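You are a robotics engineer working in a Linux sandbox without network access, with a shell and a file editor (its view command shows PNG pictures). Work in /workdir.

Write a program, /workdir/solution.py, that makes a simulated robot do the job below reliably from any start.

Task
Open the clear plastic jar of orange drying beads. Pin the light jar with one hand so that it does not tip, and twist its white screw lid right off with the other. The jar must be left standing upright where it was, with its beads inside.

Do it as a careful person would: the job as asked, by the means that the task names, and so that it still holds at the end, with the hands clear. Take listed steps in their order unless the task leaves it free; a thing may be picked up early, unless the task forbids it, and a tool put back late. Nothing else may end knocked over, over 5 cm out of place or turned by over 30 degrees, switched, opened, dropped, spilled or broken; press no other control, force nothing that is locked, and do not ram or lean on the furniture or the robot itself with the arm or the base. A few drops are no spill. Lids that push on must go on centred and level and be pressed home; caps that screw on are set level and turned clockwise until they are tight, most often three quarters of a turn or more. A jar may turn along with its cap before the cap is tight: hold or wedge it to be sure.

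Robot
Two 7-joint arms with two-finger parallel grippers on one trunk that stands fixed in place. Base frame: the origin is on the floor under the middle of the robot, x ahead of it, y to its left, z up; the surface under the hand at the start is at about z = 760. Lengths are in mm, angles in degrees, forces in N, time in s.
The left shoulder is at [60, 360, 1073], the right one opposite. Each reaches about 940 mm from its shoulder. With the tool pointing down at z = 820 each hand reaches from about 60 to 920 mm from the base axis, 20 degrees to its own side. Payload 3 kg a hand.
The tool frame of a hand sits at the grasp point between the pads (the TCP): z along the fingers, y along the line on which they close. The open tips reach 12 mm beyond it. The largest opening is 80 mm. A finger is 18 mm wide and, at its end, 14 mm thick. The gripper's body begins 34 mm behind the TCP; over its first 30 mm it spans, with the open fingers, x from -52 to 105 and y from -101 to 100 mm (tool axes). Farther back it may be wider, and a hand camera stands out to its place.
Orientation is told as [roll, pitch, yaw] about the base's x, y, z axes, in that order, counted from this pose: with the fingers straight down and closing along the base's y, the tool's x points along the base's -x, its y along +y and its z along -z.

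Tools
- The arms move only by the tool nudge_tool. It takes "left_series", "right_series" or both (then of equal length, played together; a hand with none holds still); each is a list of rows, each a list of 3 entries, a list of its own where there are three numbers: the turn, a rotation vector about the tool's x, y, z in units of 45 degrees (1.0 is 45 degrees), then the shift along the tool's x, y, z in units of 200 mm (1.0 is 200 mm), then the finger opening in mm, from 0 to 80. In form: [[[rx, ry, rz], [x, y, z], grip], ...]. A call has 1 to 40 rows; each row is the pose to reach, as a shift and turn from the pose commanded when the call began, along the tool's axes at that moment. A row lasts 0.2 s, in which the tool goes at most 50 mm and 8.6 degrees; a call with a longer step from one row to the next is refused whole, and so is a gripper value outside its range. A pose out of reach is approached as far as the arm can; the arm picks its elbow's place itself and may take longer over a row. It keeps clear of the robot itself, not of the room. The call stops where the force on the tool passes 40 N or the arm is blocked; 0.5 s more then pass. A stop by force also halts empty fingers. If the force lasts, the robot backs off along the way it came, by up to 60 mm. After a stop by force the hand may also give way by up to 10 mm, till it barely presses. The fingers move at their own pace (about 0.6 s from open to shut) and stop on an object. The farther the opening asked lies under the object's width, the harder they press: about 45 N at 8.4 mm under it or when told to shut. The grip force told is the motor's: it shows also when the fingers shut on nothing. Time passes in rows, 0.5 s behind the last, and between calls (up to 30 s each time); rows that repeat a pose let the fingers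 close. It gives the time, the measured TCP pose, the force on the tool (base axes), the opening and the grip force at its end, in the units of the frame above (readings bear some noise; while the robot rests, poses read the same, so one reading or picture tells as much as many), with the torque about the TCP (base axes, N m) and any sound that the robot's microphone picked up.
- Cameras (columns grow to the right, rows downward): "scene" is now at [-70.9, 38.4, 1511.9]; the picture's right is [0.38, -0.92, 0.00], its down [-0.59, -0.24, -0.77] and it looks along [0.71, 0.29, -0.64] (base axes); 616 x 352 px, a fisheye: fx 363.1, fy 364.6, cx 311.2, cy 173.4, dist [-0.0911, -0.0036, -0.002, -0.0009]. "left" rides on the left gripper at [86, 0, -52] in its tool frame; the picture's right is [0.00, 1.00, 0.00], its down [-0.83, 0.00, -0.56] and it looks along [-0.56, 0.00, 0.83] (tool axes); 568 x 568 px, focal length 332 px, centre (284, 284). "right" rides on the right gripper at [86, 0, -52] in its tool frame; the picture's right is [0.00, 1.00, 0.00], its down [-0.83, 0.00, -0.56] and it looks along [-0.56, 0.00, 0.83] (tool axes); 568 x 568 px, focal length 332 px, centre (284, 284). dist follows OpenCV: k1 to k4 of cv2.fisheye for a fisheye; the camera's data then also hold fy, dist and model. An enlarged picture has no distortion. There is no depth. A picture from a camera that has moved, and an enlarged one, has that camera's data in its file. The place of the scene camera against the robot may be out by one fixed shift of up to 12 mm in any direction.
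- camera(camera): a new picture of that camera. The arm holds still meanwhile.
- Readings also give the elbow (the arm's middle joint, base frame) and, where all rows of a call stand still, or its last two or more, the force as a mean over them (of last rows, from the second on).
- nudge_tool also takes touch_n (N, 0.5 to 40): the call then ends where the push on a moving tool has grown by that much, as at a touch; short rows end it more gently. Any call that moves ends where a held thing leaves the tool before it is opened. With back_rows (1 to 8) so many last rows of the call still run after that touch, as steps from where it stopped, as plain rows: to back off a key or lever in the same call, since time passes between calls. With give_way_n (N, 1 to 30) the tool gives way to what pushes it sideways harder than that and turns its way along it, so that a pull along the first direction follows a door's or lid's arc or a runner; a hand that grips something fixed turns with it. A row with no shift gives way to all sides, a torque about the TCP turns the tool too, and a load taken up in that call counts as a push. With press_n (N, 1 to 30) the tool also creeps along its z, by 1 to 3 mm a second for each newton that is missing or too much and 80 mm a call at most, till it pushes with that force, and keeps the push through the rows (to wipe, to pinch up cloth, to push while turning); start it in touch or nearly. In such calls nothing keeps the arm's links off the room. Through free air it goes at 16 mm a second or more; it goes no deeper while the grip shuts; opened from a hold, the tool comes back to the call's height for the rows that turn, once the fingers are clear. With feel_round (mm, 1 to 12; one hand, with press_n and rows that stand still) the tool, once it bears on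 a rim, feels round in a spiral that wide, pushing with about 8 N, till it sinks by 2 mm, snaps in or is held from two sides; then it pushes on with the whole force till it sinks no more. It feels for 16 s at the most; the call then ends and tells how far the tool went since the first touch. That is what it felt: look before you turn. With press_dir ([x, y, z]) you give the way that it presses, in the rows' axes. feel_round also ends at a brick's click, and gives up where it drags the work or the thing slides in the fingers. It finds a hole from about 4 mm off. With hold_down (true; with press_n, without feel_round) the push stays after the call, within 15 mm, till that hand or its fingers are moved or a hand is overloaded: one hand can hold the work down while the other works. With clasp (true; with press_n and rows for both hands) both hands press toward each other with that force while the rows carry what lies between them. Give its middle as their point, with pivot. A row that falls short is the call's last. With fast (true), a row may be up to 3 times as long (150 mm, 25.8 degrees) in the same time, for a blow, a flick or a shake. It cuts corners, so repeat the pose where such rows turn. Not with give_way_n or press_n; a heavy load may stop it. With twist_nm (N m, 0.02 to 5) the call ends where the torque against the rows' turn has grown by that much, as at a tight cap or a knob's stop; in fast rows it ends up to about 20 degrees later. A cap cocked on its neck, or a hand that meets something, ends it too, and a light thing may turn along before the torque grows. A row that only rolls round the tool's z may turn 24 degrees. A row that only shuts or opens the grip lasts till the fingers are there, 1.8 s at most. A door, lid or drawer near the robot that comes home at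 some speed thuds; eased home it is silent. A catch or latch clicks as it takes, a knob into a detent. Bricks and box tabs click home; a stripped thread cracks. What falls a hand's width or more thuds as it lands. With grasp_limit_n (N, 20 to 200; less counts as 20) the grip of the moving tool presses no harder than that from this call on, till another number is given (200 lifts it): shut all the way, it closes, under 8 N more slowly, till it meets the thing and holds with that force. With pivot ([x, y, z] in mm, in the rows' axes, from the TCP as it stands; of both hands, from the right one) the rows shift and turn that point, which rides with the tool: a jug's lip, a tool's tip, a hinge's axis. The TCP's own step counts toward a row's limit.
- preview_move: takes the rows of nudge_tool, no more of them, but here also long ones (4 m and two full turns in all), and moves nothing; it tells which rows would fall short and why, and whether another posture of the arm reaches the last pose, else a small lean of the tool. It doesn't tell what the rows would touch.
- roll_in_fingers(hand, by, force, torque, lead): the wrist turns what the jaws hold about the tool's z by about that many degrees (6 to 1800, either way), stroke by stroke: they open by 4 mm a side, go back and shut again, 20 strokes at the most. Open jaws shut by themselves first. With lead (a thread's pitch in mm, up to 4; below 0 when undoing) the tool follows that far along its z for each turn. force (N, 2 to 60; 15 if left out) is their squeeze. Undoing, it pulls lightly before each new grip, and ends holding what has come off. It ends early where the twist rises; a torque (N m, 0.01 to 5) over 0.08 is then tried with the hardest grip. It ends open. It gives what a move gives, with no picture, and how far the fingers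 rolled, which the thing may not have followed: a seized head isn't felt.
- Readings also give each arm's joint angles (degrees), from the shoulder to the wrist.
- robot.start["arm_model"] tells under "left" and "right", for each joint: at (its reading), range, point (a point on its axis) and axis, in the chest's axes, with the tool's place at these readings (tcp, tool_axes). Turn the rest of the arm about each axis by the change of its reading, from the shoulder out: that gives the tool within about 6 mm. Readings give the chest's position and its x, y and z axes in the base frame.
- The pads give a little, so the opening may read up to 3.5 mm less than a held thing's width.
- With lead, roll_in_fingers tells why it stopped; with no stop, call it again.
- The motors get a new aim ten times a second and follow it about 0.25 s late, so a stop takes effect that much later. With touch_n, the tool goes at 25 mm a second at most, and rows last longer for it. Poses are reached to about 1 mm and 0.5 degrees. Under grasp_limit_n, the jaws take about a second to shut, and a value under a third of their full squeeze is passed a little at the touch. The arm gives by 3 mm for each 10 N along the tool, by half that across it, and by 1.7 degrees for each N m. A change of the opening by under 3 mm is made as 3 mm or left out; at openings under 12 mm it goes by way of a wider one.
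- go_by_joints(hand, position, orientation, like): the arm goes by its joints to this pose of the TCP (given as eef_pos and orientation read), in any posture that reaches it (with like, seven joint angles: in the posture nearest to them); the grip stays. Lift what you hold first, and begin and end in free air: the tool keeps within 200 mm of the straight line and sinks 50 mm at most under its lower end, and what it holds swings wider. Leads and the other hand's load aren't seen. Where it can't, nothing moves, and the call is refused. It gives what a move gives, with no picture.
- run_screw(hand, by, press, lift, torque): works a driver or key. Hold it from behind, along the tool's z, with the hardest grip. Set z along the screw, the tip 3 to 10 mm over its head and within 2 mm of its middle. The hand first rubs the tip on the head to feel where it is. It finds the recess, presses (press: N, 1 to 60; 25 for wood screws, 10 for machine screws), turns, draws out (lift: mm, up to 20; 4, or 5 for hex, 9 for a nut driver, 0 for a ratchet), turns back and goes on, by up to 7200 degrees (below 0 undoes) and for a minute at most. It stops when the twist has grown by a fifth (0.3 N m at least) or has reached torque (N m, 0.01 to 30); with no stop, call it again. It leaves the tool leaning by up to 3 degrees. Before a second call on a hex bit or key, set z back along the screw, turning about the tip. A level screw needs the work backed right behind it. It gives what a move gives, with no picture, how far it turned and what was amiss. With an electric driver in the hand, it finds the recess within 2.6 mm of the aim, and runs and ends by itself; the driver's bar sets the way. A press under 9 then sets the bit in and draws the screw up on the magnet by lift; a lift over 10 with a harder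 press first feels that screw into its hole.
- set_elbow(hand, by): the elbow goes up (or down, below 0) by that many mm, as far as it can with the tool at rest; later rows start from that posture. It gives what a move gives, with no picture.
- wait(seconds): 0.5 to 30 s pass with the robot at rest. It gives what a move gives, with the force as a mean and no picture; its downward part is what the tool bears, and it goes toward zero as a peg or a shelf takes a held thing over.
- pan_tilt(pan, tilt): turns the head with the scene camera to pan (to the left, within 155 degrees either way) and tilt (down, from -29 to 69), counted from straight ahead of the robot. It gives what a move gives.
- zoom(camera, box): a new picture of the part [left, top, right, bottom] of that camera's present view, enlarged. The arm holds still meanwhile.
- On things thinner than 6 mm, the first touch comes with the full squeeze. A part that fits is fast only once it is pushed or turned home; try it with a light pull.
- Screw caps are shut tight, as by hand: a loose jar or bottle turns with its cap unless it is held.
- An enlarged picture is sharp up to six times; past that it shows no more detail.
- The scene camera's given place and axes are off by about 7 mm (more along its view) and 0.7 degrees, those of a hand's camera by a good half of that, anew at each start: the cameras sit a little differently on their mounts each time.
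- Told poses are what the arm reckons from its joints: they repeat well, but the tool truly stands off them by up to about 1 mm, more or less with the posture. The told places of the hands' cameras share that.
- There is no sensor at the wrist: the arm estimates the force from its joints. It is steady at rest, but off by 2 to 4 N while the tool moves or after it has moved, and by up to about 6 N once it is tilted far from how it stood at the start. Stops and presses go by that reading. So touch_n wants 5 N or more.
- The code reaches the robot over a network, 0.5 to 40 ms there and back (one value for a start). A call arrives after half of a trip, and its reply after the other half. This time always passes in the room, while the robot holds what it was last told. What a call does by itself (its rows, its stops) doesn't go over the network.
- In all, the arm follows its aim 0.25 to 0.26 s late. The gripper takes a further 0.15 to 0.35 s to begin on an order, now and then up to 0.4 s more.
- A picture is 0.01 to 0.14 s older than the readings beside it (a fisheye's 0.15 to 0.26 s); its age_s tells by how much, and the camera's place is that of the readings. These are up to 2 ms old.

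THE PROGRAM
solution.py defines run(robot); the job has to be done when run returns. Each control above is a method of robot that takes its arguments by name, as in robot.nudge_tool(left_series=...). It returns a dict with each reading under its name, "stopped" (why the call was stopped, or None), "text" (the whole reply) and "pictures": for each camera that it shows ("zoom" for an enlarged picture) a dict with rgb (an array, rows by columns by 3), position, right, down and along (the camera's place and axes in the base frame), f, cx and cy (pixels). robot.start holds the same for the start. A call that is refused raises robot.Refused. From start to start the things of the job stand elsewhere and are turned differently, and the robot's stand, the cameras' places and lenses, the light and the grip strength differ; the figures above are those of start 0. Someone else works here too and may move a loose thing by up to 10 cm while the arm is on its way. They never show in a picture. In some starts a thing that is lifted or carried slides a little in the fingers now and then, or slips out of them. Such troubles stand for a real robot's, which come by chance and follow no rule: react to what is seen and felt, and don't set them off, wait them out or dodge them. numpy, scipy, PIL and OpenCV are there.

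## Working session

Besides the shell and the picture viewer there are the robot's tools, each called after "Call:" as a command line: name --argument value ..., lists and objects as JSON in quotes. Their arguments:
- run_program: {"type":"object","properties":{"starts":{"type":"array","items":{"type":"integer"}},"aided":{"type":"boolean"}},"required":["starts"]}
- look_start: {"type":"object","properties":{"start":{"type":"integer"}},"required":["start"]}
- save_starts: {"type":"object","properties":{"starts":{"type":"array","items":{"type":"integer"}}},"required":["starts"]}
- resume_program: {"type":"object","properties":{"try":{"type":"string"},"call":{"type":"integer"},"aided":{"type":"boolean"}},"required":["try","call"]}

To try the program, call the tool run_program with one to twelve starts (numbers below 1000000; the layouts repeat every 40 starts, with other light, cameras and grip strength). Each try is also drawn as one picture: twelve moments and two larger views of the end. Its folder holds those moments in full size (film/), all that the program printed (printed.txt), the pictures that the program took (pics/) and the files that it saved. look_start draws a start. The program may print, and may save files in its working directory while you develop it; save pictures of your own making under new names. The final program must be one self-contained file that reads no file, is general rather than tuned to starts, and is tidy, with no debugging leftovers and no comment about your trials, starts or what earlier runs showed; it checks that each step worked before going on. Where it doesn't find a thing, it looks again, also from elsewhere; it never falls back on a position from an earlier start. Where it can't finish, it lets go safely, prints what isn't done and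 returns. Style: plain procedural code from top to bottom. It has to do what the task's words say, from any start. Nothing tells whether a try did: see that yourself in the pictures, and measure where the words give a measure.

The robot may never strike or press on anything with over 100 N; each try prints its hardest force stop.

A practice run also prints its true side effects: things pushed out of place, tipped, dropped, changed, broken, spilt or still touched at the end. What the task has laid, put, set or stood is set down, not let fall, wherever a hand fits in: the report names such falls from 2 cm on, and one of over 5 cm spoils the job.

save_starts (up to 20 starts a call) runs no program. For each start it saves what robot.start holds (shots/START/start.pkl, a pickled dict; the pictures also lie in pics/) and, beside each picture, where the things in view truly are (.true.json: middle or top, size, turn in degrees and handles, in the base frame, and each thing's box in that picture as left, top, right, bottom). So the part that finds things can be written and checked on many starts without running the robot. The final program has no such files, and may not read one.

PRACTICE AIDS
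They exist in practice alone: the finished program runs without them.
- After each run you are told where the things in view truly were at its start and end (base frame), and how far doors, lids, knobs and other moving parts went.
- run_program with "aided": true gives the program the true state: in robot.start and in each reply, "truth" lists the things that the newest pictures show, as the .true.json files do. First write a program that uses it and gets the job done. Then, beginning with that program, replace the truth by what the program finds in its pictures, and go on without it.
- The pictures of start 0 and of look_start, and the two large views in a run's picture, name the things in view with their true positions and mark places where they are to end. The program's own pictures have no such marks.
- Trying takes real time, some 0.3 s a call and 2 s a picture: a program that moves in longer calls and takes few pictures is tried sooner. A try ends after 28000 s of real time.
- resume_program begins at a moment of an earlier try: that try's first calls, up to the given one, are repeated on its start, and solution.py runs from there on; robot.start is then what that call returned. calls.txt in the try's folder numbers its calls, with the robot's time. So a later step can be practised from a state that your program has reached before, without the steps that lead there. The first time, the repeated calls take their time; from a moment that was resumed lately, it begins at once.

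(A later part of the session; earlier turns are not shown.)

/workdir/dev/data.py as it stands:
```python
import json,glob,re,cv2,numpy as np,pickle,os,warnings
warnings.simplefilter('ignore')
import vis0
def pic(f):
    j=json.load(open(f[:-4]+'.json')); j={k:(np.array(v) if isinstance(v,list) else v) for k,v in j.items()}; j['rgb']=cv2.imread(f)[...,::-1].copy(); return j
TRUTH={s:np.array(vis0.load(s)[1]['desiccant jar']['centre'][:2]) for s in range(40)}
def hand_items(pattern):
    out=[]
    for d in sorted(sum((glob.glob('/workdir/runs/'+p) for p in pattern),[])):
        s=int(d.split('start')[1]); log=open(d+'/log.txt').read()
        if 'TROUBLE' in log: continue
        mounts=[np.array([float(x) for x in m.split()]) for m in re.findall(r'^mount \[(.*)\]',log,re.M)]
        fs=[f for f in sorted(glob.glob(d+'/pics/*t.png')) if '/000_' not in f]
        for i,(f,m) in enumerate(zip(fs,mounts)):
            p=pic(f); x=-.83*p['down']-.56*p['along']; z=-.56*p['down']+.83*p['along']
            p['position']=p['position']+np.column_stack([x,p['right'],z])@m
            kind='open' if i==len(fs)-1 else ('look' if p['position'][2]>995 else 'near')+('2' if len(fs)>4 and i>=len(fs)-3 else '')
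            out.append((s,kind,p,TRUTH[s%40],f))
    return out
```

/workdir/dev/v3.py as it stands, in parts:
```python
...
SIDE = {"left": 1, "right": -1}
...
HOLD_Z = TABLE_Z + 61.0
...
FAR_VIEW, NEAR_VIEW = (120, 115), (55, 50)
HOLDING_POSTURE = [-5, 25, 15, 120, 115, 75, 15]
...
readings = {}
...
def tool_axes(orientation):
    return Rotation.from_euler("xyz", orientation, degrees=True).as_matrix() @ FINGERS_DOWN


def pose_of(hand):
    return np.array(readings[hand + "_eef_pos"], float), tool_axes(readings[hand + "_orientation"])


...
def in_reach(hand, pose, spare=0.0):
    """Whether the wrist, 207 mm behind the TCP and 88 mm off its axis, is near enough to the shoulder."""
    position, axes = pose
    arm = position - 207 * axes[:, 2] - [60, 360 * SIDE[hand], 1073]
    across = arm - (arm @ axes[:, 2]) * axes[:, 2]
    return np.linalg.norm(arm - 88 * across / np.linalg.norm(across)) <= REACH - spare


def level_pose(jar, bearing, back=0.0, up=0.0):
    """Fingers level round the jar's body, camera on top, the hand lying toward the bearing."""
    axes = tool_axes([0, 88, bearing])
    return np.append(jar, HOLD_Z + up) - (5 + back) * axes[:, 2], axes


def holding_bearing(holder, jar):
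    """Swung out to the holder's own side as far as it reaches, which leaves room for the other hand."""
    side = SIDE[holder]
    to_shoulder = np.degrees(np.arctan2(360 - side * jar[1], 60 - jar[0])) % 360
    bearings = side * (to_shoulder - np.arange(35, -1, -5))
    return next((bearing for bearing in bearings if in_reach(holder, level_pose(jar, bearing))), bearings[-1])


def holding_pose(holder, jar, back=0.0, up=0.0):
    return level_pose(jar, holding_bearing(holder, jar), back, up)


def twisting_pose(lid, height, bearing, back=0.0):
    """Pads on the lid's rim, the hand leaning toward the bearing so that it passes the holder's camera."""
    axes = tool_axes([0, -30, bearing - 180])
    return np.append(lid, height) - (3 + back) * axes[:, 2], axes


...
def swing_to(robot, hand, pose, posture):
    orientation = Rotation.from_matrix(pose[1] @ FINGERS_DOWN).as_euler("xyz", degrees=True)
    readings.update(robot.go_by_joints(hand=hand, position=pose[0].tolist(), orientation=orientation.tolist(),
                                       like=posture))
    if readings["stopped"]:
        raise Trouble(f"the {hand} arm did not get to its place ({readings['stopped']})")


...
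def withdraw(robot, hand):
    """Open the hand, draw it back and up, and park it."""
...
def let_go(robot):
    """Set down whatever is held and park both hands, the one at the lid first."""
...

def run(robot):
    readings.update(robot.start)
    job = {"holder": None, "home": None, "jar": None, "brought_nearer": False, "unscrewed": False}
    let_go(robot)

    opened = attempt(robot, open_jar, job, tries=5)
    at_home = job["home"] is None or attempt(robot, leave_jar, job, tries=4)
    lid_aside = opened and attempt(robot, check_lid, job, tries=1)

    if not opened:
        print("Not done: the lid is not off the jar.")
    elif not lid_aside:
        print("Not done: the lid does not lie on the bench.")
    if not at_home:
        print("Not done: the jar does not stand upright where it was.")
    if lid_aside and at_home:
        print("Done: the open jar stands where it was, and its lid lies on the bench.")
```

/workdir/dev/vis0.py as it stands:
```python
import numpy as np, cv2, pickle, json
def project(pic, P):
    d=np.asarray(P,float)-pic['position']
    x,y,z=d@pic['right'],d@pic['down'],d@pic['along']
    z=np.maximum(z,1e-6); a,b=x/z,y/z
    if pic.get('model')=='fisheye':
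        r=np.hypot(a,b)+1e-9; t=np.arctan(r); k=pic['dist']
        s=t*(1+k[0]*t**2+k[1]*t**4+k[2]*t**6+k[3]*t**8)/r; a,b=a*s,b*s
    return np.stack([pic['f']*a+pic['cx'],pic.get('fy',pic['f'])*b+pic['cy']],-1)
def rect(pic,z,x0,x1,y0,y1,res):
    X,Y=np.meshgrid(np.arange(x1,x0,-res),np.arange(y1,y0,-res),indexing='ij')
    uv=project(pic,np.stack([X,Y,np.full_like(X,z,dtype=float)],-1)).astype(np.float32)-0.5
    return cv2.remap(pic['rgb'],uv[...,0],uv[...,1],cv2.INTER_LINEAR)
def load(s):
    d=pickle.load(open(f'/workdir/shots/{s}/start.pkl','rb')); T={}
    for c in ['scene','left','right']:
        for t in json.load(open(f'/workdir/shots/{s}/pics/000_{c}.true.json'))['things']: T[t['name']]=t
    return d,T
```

Call:
run_program --starts '[81,97,86]'

```text
start 81: the program ran to its end; ended at 184 s after 100 calls; force stops 0; side effects: none; picture: runs/019_start81/film.png
truly, at the start (base frame, mm): desiccant jar middle [810.0, -58.0, 814.0], turned -40.0 degrees; lid middle [810.0, -58.0, 864.0], turned -40.0 degrees
truly, at the end (base frame, mm): desiccant jar middle [809.0, -60.0, 814.0], turned -40.0 degrees
truly, parts that move: left hot end fan turns from 0 (shut) to 360 (open) degrees: 0 at the start, 0 to 0 on the way, 0 at the end; left print head slides from 0 (shut) to 290 (open) mm: 0 at the start, 0 to 0 on the way, 0 at the end; white feed release lever turns from 0 (shut) to 18 (open) degrees: -0 at the start, -0 to -0 on the way, -0 at the end; white feed tension screw turns from -1440 (shut) to 1080 (open) degrees: 0 at the start, 0 to 0 on the way, 0 at the end; printer start button slides from 0 (shut) to 2 (open) mm: -0 at the start, -0 to -0 on the way, -0 at the end; menu knob turns from 0 (shut)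 to 280 (open) degrees: 0 at the start, 0 to 0 on the way, 0 at the end; front left levelling wheel turns from -1080 (shut) to 1080 (open) degrees: 0 at the start, 0 to 0 on the way, 0 at the end; light bar switch turns from -13 (shut) to 13 (open) degrees: 13 at the start, 13 to 13 on the way, 13 at the end
Letting go: the lid slipped from the fingers.
Done: the open jar stands where it was, and its lid lies on the bench.

start 97: the program ran to its end; ended at 160 s after 87 calls; force stops 0; side effects: none; picture: runs/019_start97/film.png
truly, at the start (base frame, mm): desiccant jar middle [741.0, -130.0, 814.0], turned 102.0 degrees; lid middle [741.0, -130.0, 864.0], turned 102.0 degrees
truly, at the end (base frame, mm): desiccant jar middle [734.0, -130.0, 814.0], turned 105.0 degrees; lid middle [722.0, -251.0, 767.0], turned 49.0 degrees; dryer dial middle [797.0, 359.0, 793.0], turned to 0.0 degrees (shut 0.0, open 120.0); dryer start key middle [802.0, 307.0, 793.0], slid to -0.0 (shut 0.0, open 2.0); spool scale tare button middle [794.0, 480.0, 779.0], slid to -0.0 (shut 0.0, open 2.0)
truly, parts that move: dryer dial turns from 0 (shut) to 120 (open) degrees: 0 at the start, 0 to 0 on the way, 0 at the end; spool scale tare button slides from 0 (shut) to 2 (open) mm: -0 at the start, -0 to -0 on the way, -0 at the end; dryer start key slides from 0 (shut) to 2 (open) mm: -0 at the start, -0 to -0 on the way, -0 at the end; left hot end fan turns from 0 (shut) to 360 (open) degrees: 0 at the start, 0 to 0 on the way, 0 at the end; white feed tension screw turns from -1440 (shut) to 1080 (open) degrees: 0 at the start, 0 to 0 on the way, 0 at the end; white feed release lever turns from 0 (shut) to 18 (open) degrees: -0 at the start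, -0 to -0 on the way, -0 at the end; left print head slides from 0 (shut) to 290 (open) mm: 0 at the start, 0 to 0 on the way, 0 at the end; printer start button slides from 0 (shut) to 2 (open) mm: -0 at the start, -0 to -0 on the way, -0 at the end
Letting go: the lid slipped from the fingers.
Done: the open jar stands where it was, and its lid lies on the bench.

start 86: the program ran to its end; ended at 179 s after 100 calls; force stops 0; side effects: none; picture: runs/019_start86/film.png
truly, at the start (base frame, mm): desiccant jar middle [800.0, 3.0, 814.0], turned 56.0 degrees; lid middle [800.0, 3.0, 864.0], turned 56.0 degrees; dryer start key middle [852.0, 307.0, 793.0], slid to -0.0 (shut 0.0, open 2.0); dryer dial middle [847.0, 359.0, 793.0], turned to 0.0 degrees (shut 0.0, open 120.0); test cube middle [860.0, 208.0, 770.0], turned -39.0 degrees; test cube middle [860.0, 160.0, 770.0], turned -56.0 degrees; printed bracket middle [845.0, 90.0, 778.0], turned -66.0 degrees; dryer lid middle [1002.0, 340.0, 949.0], turned to -0.0 degrees (shut 0.0, open 128.0); failed print middle [925.0, 210.0, 767.0], turned -90.0 degrees
truly, at the end (base frame, mm): desiccant jar middle [799.0, 1.0, 814.0], turned 56.0 degrees; lid middle [652.0, 133.0, 767.0], turned -15.0 degrees
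truly, parts that move: dryer start key slides from 0 (shut) to 2 (open) mm: -0 at the start, -0 to -0 on the way, -0 at the end; dryer dial turns from 0 (shut) to 120 (open) degrees: 0 at the start, 0 to 0 on the way, 0 at the end; dryer lid turns from 0 (shut) to 128 (open) degrees: -0 at the start, -0 to -0 on the way, -0 at the end; left hot end fan turns from 0 (shut) to 360 (open) degrees: 0 at the start, 0 to 0 on the way, 0 at the end; white feed tension screw turns from -1440 (shut) to 1080 (open) degrees: 0 at the start, 0 to 0 on the way, 0 at the end; white feed release lever turns from 0 (shut) to 18 (open) degrees: -0 at the start, -0 to -0 on the way, -0 at the end; left print head slides from 0 (shut) to 290 (open) mm: 0 at the start, 0 to 0 on the way, 0 at the end; printer start button slides from 0 (shut) to 2 (open) mm: -0 at the start, -0 to -0 on the way, -0 at the end
Letting go: the lid slipped from the fingers.
Done: the open jar stands where it was, and its lid lies on the bench.
```

```bash
cd /workdir; python3 dev/inject.py dev/v3.py jarshut && diff dev/v3.py solution.py | tail -2
```

```text
>             set_grip(robot, holder, OPEN)
>             raise Trouble('INJECTED drop')
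```

Call:
run_program --starts '[81]'

```text
start 81: the program ran to its end; ended at 148 s after 86 calls; force stops 0; side effects: none; picture: runs/020_start81/film.png
truly, at the start (base frame, mm): desiccant jar middle [810.0, -58.0, 814.0], turned -40.0 degrees; lid middle [810.0, -58.0, 864.0], turned -40.0 degrees
truly, at the end (base frame, mm): desiccant jar middle [810.0, -59.0, 814.0], turned -43.0 degrees
truly, parts that move: left hot end fan turns from 0 (shut) to 360 (open) degrees: 0 at the start, 0 to 0 on the way, 0 at the end; left print head slides from 0 (shut) to 290 (open) mm: 0 at the start, 0 to 0 on the way, 0 at the end; white feed release lever turns from 0 (shut) to 18 (open) degrees: -0 at the start, -0 to -0 on the way, -0 at the end; white feed tension screw turns from -1440 (shut) to 1080 (open) degrees: 0 at the start, 0 to 0 on the way, 0 at the end; printer start button slides from 0 (shut) to 2 (open) mm: -0 at the start, -0 to -0 on the way, -0 at the end; menu knob turns from 0 (shut) to 280 (open) degrees: 0 at the start, 0 to 0 on the way, 0 at the end; front left levelling wheel turns from -1080 (shut) to 1080 (open) degrees: 0 at the start, 0 to 0 on the way, 0 at the end; light bar switch turns from -13 (shut) to 13 (open) degrees: 13 at the start, 13 to 13 on the way, 13 at the end
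Letting go: INJECTED drop.
Done: the open jar stands where it was, and its lid lies on the bench.
```

```bash
cd /workdir; python3 dev/inject.py dev/v3.py jaropen && diff dev/v3.py solution.py | tail -2
```

```text
>             set_grip(robot, holder, OPEN)
>             raise Trouble('INJECTED drop')
```

Call:
run_program --starts '[81]'

```text
start 81: the program ran to its end; ended at 146 s after 82 calls; force stops 0; side effects: none; picture: runs/021_start81/film.png
truly, at the start (base frame, mm): desiccant jar middle [810.0, -58.0, 814.0], turned -40.0 degrees; lid middle [810.0, -58.0, 864.0], turned -40.0 degrees
truly, at the end (base frame, mm): desiccant jar middle [809.0, -59.0, 814.0], turned -44.0 degrees
truly, parts that move: left hot end fan turns from 0 (shut) to 360 (open) degrees: 0 at the start, 0 to 0 on the way, 0 at the end; left print head slides from 0 (shut) to 290 (open) mm: 0 at the start, 0 to 0 on the way, 0 at the end; white feed release lever turns from 0 (shut) to 18 (open) degrees: -0 at the start, -0 to -0 on the way, -0 at the end; white feed tension screw turns from -1440 (shut) to 1080 (open) degrees: 0 at the start, 0 to 0 on the way, 0 at the end; printer start button slides from 0 (shut) to 2 (open) mm: -0 at the start, -0 to -0 on the way, -0 at the end; menu knob turns from 0 (shut) to 280 (open) degrees: 0 at the start, 0 to 0 on the way, 0 at the end; front left levelling wheel turns from -1080 (shut) to 1080 (open) degrees: 0 at the start, 0 to 0 on the way, 0 at the end; light bar switch turns from -13 (shut) to 13 (open) degrees: 13 at the start, 13 to 13 on the way, 13 at the end
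Letting go: INJECTED drop.
Done: the open jar stands where it was, and its lid lies on the bench.
```

```bash
cd /workdir; python3 dev/inject.py dev/v3.py moved "[70,70]" && diff dev/v3.py solution.py | tail -2
```

```text
---
>     job["jar"] = take_hold(robot, holder, jar + (once('d') == 1) * np.array([70,70]), job["unscrewed"])
```

Call:
run_program --starts '[81,97]'

```text
start 81: the program ran to its end; ended at 126 s after 74 calls; force stops 0; side effects: none; picture: runs/022_start81/film.png
truly, at the start (base frame, mm): desiccant jar middle [810.0, -58.0, 814.0], turned -40.0 degrees; lid middle [810.0, -58.0, 864.0], turned -40.0 degrees
truly, at the end (base frame, mm): desiccant jar middle [808.0, -59.0, 814.0], turned -44.0 degrees
truly, parts that move: left hot end fan turns from 0 (shut) to 360 (open) degrees: 0 at the start, 0 to 0 on the way, 0 at the end; left print head slides from 0 (shut) to 290 (open) mm: 0 at the start, 0 to 0 on the way, 0 at the end; white feed release lever turns from 0 (shut) to 18 (open) degrees: -0 at the start, -0 to -0 on the way, -0 at the end; white feed tension screw turns from -1440 (shut) to 1080 (open) degrees: 0 at the start, 0 to 0 on the way, 0 at the end; printer start button slides from 0 (shut) to 2 (open) mm: -0 at the start, -0 to -0 on the way, -0 at the end; menu knob turns from 0 (shut) to 280 (open) degrees: 0 at the start, 0 to 0 on the way, 0 at the end; front left levelling wheel turns from -1080 (shut) to 1080 (open) degrees: 0 at the start, 0 to 0 on the way, 0 at the end; light bar switch turns from -13 (shut) to 13 (open) degrees: 13 at the start, 13 to 13 on the way, 13 at the end
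Letting go: it found no way there; nothing moved.
Done: the open jar stands where it was, and its lid lies on the bench.

start 97: the program ran to its end; ended at 104 s after 58 calls; force stops 0; side effects: none; picture: runs/022_start97/film.png
truly, at the start (base frame, mm): desiccant jar middle [741.0, -130.0, 814.0], turned 102.0 degrees; lid middle [741.0, -130.0, 864.0], turned 102.0 degrees
truly, at the end (base frame, mm): desiccant jar middle [741.0, -130.0, 814.0], turned 102.0 degrees; lid middle [720.0, -250.0, 767.0], turned 21.0 degrees; dryer dial middle [797.0, 359.0, 793.0], turned to 0.0 degrees (shut 0.0, open 120.0); dryer start key middle [802.0, 307.0, 793.0], slid to -0.0 (shut 0.0, open 2.0); spool scale tare button middle [794.0, 480.0, 779.0], slid to -0.0 (shut 0.0, open 2.0)
truly, parts that move: dryer dial turns from 0 (shut) to 120 (open) degrees: 0 at the start, 0 to 0 on the way, 0 at the end; spool scale tare button slides from 0 (shut) to 2 (open) mm: -0 at the start, -0 to -0 on the way, -0 at the end; dryer start key slides from 0 (shut) to 2 (open) mm: -0 at the start, -0 to -0 on the way, -0 at the end; white feed tension screw turns from -1440 (shut) to 1080 (open) degrees: 0 at the start, 0 to 0 on the way, 0 at the end; left hot end fan turns from 0 (shut) to 360 (open) degrees: 0 at the start, 0 to 0 on the way, 0 at the end; white feed release lever turns from 0 (shut) to 18 (open) degrees: -0 at the start, -0 to -0 on the way, -0 at the end; left print head slides from 0 (shut) to 290 (open) mm: 0 at the start, 0 to 0 on the way, 0 at the end; dryer lid turns from 0 (shut) to 128 (open) degrees: -0 at the start, -0 to -0 on the way, -0 at the end
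Done: the open jar stands where it was, and its lid lies on the bench.
```

```bash
cd /workdir; python3 dev/inject.py dev/v3.py blind && diff dev/v3.py solution.py | tail -2
```

```text
---
>         place = None
```

Call:
run_program --starts '[81,97]'

```text
start 81: the program ran to its end; ended at 137 s after 71 calls; force stops 0; side effects: none; picture: runs/023_start81/film.png
truly, at the start (base frame, mm): desiccant jar middle [810.0, -58.0, 814.0], turned -40.0 degrees; lid middle [810.0, -58.0, 864.0], turned -40.0 degrees
truly, at the end (base frame, mm): desiccant jar middle [810.0, -59.0, 814.0], turned -40.0 degrees
truly, parts that move: dryer start key slides from 0 (shut) to 2 (open) mm: -0 at the start, -0 to -0 on the way, -0 at the end; left hot end fan turns from 0 (shut) to 360 (open) degrees: 0 at the start, 0 to 0 on the way, 0 at the end; left print head slides from 0 (shut) to 290 (open) mm: 0 at the start, 0 to 0 on the way, 0 at the end; white feed tension screw turns from -1440 (shut) to 1080 (open) degrees: 0 at the start, 0 to 0 on the way, 0 at the end; white feed release lever turns from 0 (shut) to 18 (open) degrees: -0 at the start, -0 to -0 on the way, -0 at the end; printer start button slides from 0 (shut) to 2 (open) mm: -0 at the start, -0 to -0 on the way, -0 at the end; menu knob turns from 0 (shut) to 280 (open) degrees: 0 at the start, 0 to 0 on the way, 0 at the end; front left levelling wheel turns from -1080 (shut) to 1080 (open) degrees: 0 at the start, 0 to 0 on the way, 0 at the end
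Done: the open jar stands where it was, and its lid lies on the bench.

start 97: the program ran to its end; ended at 113 s after 58 calls; force stops 0; side effects: none; picture: runs/023_start97/film.png
truly, at the start (base frame, mm): desiccant jar middle [741.0, -130.0, 814.0], turned 102.0 degrees; lid middle [741.0, -130.0, 864.0], turned 102.0 degrees
truly, at the end (base frame, mm): desiccant jar middle [741.0, -130.0, 814.0], turned 102.0 degrees; lid middle [723.0, -250.0, 767.0], turned 25.0 degrees; dryer dial middle [797.0, 359.0, 793.0], turned to 0.0 degrees (shut 0.0, open 120.0); dryer start key middle [802.0, 307.0, 793.0], slid to -0.0 (shut 0.0, open 2.0); spool scale tare button middle [794.0, 480.0, 779.0], slid to -0.0 (shut 0.0, open 2.0)
truly, parts that move: dryer dial turns from 0 (shut) to 120 (open) degrees: 0 at the start, 0 to 0 on the way, 0 at the end; spool scale tare button slides from 0 (shut) to 2 (open) mm: -0 at the start, -0 to -0 on the way, -0 at the end; dryer lid turns from 0 (shut) to 128 (open) degrees: -0 at the start, -0 to -0 on the way, -0 at the end; dryer start key slides from 0 (shut) to 2 (open) mm: -0 at the start, -0 to -0 on the way, -0 at the end; left hot end fan turns from 0 (shut) to 360 (open) degrees: 0 at the start, 0 to 0 on the way, 0 at the end; white feed tension screw turns from -1440 (shut) to 1080 (open) degrees: 0 at the start, 0 to 0 on the way, 0 at the end; white feed release lever turns from 0 (shut) to 18 (open) degrees: -0 at the start, -0 to -0 on the way, -0 at the end; left print head slides from 0 (shut) to 290 (open) mm: 0 at the start, 0 to 0 on the way, 0 at the end
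Done: the open jar stands where it was, and its lid lies on the bench.
```

```bash
cd /workdir; python3 - <<'EOF'
import importlib.util, numpy as np
sp=importlib.util.spec_from_file_location('v','dev/v3.py'); v=importlib.util.module_from_spec(sp); sp.loader.exec_module(v)
for x in (780,800,820,840,860,880,900):
    row=[]
    for y in (0,50,100,150):
        j=np.array([x,y],float)
        ts=np.degrees(np.arctan2(360-y,60-x))%360
        b=v.holding_bearing('left',j)
        row.append(f"{ts-b:4.0f} {'ok' if v.in_reach('left',v.holding_pose('left',j)) else '--'}")
    print(x,row)
s=open('dev/v3.py').read()
s=s[:s.index("def run(robot):")]+'''
def run(robot):
    readings.update(robot.start)
    let_go(robot)
    hand = "right"
    for x in (800, 820, 840, 860, 880, 900):
        jar = np.array([x, 0.0])
        try:
            swing_to(robot, hand, holding_pose(hand, jar, back=130, up=190), HOLDING_POSTURE)
        except (Trouble, robot.Refused) as t:
            print(x, "swing:", t)
            swing_to(robot, hand, holding_pose(hand, np.array([780.0, 0]), back=130, up=190), HOLDING_POSTURE)
        print(x, "joints", np.round(readings[hand + "_joint angles"]))
        p, a = pose_of(hand)
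        rows = []
        for view in (FAR_VIEW, NEAR_VIEW, (0, 0)):
            e = holding_pose(hand, jar, *view)
            rows.append([(Rotation.from_matrix(a.T @ e[1]).as_rotvec(degrees=True) / 45).tolist(), (a.T @ (e[0] - p) / 200).tolist(), 80])
        print(x, robot.preview_move(**{hand + "_series": rows})["text"][:330])
        withdraw(robot, hand)
'''
open('solution.py','w').write(s)
EOF
```

```text
780 ['  35 ok', '  35 ok', '  35 ok', '  35 ok']
800 ['  35 ok', '  35 ok', '  35 ok', '  35 ok']
820 ['  35 ok', '  35 ok', '  35 ok', '  35 ok']
840 ['  35 ok', '  35 ok', '  35 ok', '  35 ok']
860 ['  35 ok', '  35 ok', '  35 ok', '  35 ok']
880 ['   0 --', '  35 ok', '  35 ok', '  35 ok']
900 ['   0 --', '   0 --', '  35 ok', '  35 ok']
```

Call:
run_program --starts '[97]'

```text
start 97: the program ran to its end; ended at 44 s after 22 calls; force stops 0; side effects: none; picture: runs/024_start97/film.png
truly, at the start (base frame, mm): desiccant jar middle [741.0, -130.0, 814.0], turned 102.0 degrees; lid middle [741.0, -130.0, 864.0], turned 102.0 degrees
truly, at the end (base frame, mm): desiccant jar middle [741.0, -130.0, 814.0], turned 102.0 degrees; dryer dial middle [797.0, 359.0, 793.0], turned to 0.0 degrees (shut 0.0, open 120.0); lid middle [741.0, -130.0, 864.0], turned 102.0 degrees; spool scale tare button middle [794.0, 480.0, 779.0], slid to -0.0 (shut 0.0, open 2.0)
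truly, parts that move: dryer dial turns from 0 (shut) to 120 (open) degrees: 0 at the start, 0 to 0 on the way, 0 at the end; spool scale tare button slides from 0 (shut) to 2 (open) mm: -0 at the start, -0 to -0 on the way, -0 at the end; left hot end fan turns from 0 (shut) to 360 (open) degrees: 0 at the start, 0 to 0 on the way, 0 at the end; left print head slides from 0 (shut) to 290 (open) mm: 0 at the start, 0 to 0 on the way, 0 at the end; printer start button slides from 0 (shut) to 2 (open) mm: -0 at the start, -0 to -0 on the way, -0 at the end; menu knob turns from 0 (shut) to 280 (open) degrees: 0 at the start, 0 to 0 on the way, 0 at the end; front left levelling wheel turns from -1080 (shut) to 1080 (open) degrees: 0 at the start, 0 to 0 on the way, 0 at the end; printer power switch turns from -13 (shut) to 13 (open) degrees: 13 at the start, 13 to 13 on the way, 13 at the end
800 joints [ -4.  27.  15. 110. 115.  58.  34.]
800 every row is in reach
820 joints [ -6.  31.  19. 106. 114.  56.  35.]
820 every row is in reach
840 joints [ -5.  33.  18. 102. 114.  55.  36.]
840 every row is in reach
860 joints [ -6.  36.  19.  97. 111.  53.  38.]
860 every row is in reach
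880 swing: it found no way there; nothing moved
880 joints [ -7.  26.  19. 114. 115.  59.  33.]
880 right hand would fall short: row 1 (row 1: joint 5 at its end (1 is at the shoulder); short by 20.0 mm and 7.0 degrees; another posture of the arm reaches the last pose)
900 swing: it found no way there; nothing moved
900 joints [ -7.  25.  18. 114. 115.  59.  33.]
900 right hand would fall short: row 1, 3 (row 1: joint 5 at its end (1 is at the shoulder); short by 22.0 mm and 7.0 degrees; no clear posture reaches the last pose from here)
```

```bash
cd /workdir; python3 - <<'EOF'
import importlib.util, numpy as np
sp=importlib.util.spec_from_file_location('v','dev/v3.py'); v=importlib.util.module_from_spec(sp); sp.loader.exec_module(v)
def span(hand,pose):
    position, axes = pose
    arm = position - 207 * axes[:, 2] - [60, 360 * v.SIDE[hand], 1073]
    across = arm - (arm @ axes[:, 2]) * axes[:, 2]
    return np.linalg.norm(arm - 88 * across / np.linalg.norm(across))
for j in ((810,0),(860,0),(870,0),(880,0),(900,0),(740,-130),(650,-177)):
    j=np.array(j,float)
    ts=np.degrees(np.arctan2(360-j[1],60-j[0]))%360
    print(j,[int(span('left',v.level_pose(j,ts-k))) for k in range(35,-1,-5)])
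import sys; sys.path.insert(0,'dev')
import data
T=data.TRUTH
a=np.array([T[k][:2] if not isinstance(T[k],dict) else T[k]['middle'][:2] for k in sorted(T)])
print(a.min(0),a.max(0))
EOF
```

```text
[810.   0.] [650, 644, 641, 639, 639, 640, 641, 642]
[860.   0.] [693, 687, 684, 683, 683, 684, 685, 686]
[870.   0.] [701, 696, 693, 692, 692, 693, 694, 695]
[880.   0.] [710, 705, 702, 700, 701, 702, 703, 704]
[900.   0.] [728, 722, 719, 718, 718, 720, 721, 722]
[ 740. -130.] [656, 650, 647, 645, 645, 646, 647, 648]
[ 650. -177.] [618, 612, 609, 607, 607, 607, 608, 609]
[ 545. -196.] [818. 252.]
```

```bash
cd /workdir; python3 - <<'EOF'
p='/workdir/dev/v3.py'
s=open(p).read()
i=s.index("def level_pose("); j=s.index("def twisting_pose(")
s=s[:i]+'''def holding_bearing(holder, jar):
    """From the jar toward the holder's shoulder, but swung outward to leave room for the other hand."""
    side = SIDE[holder]
    return side * (np.degrees(np.arctan2(360 - side * jar[1], 60 - jar[0])) % 360 - 35)


def holding_pose(holder, jar, back=0.0, up=0.0):
    """Fingers level round the jar's body, camera on top."""
    axes = tool_axes([0, 88, holding_bearing(holder, jar)])
    return np.append(jar, HOLD_Z + up) - (5 + back) * axes[:, 2], axes


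'''+s[j:]
open(p,'w').write(s)
EOF
grep -n level_pose dev/v3.py; python3 -m pyflakes dev/v3.py 2>&1 | head; cp dev/v3.py solution.py
```

```text
python3.13: No module named pyflakes
```

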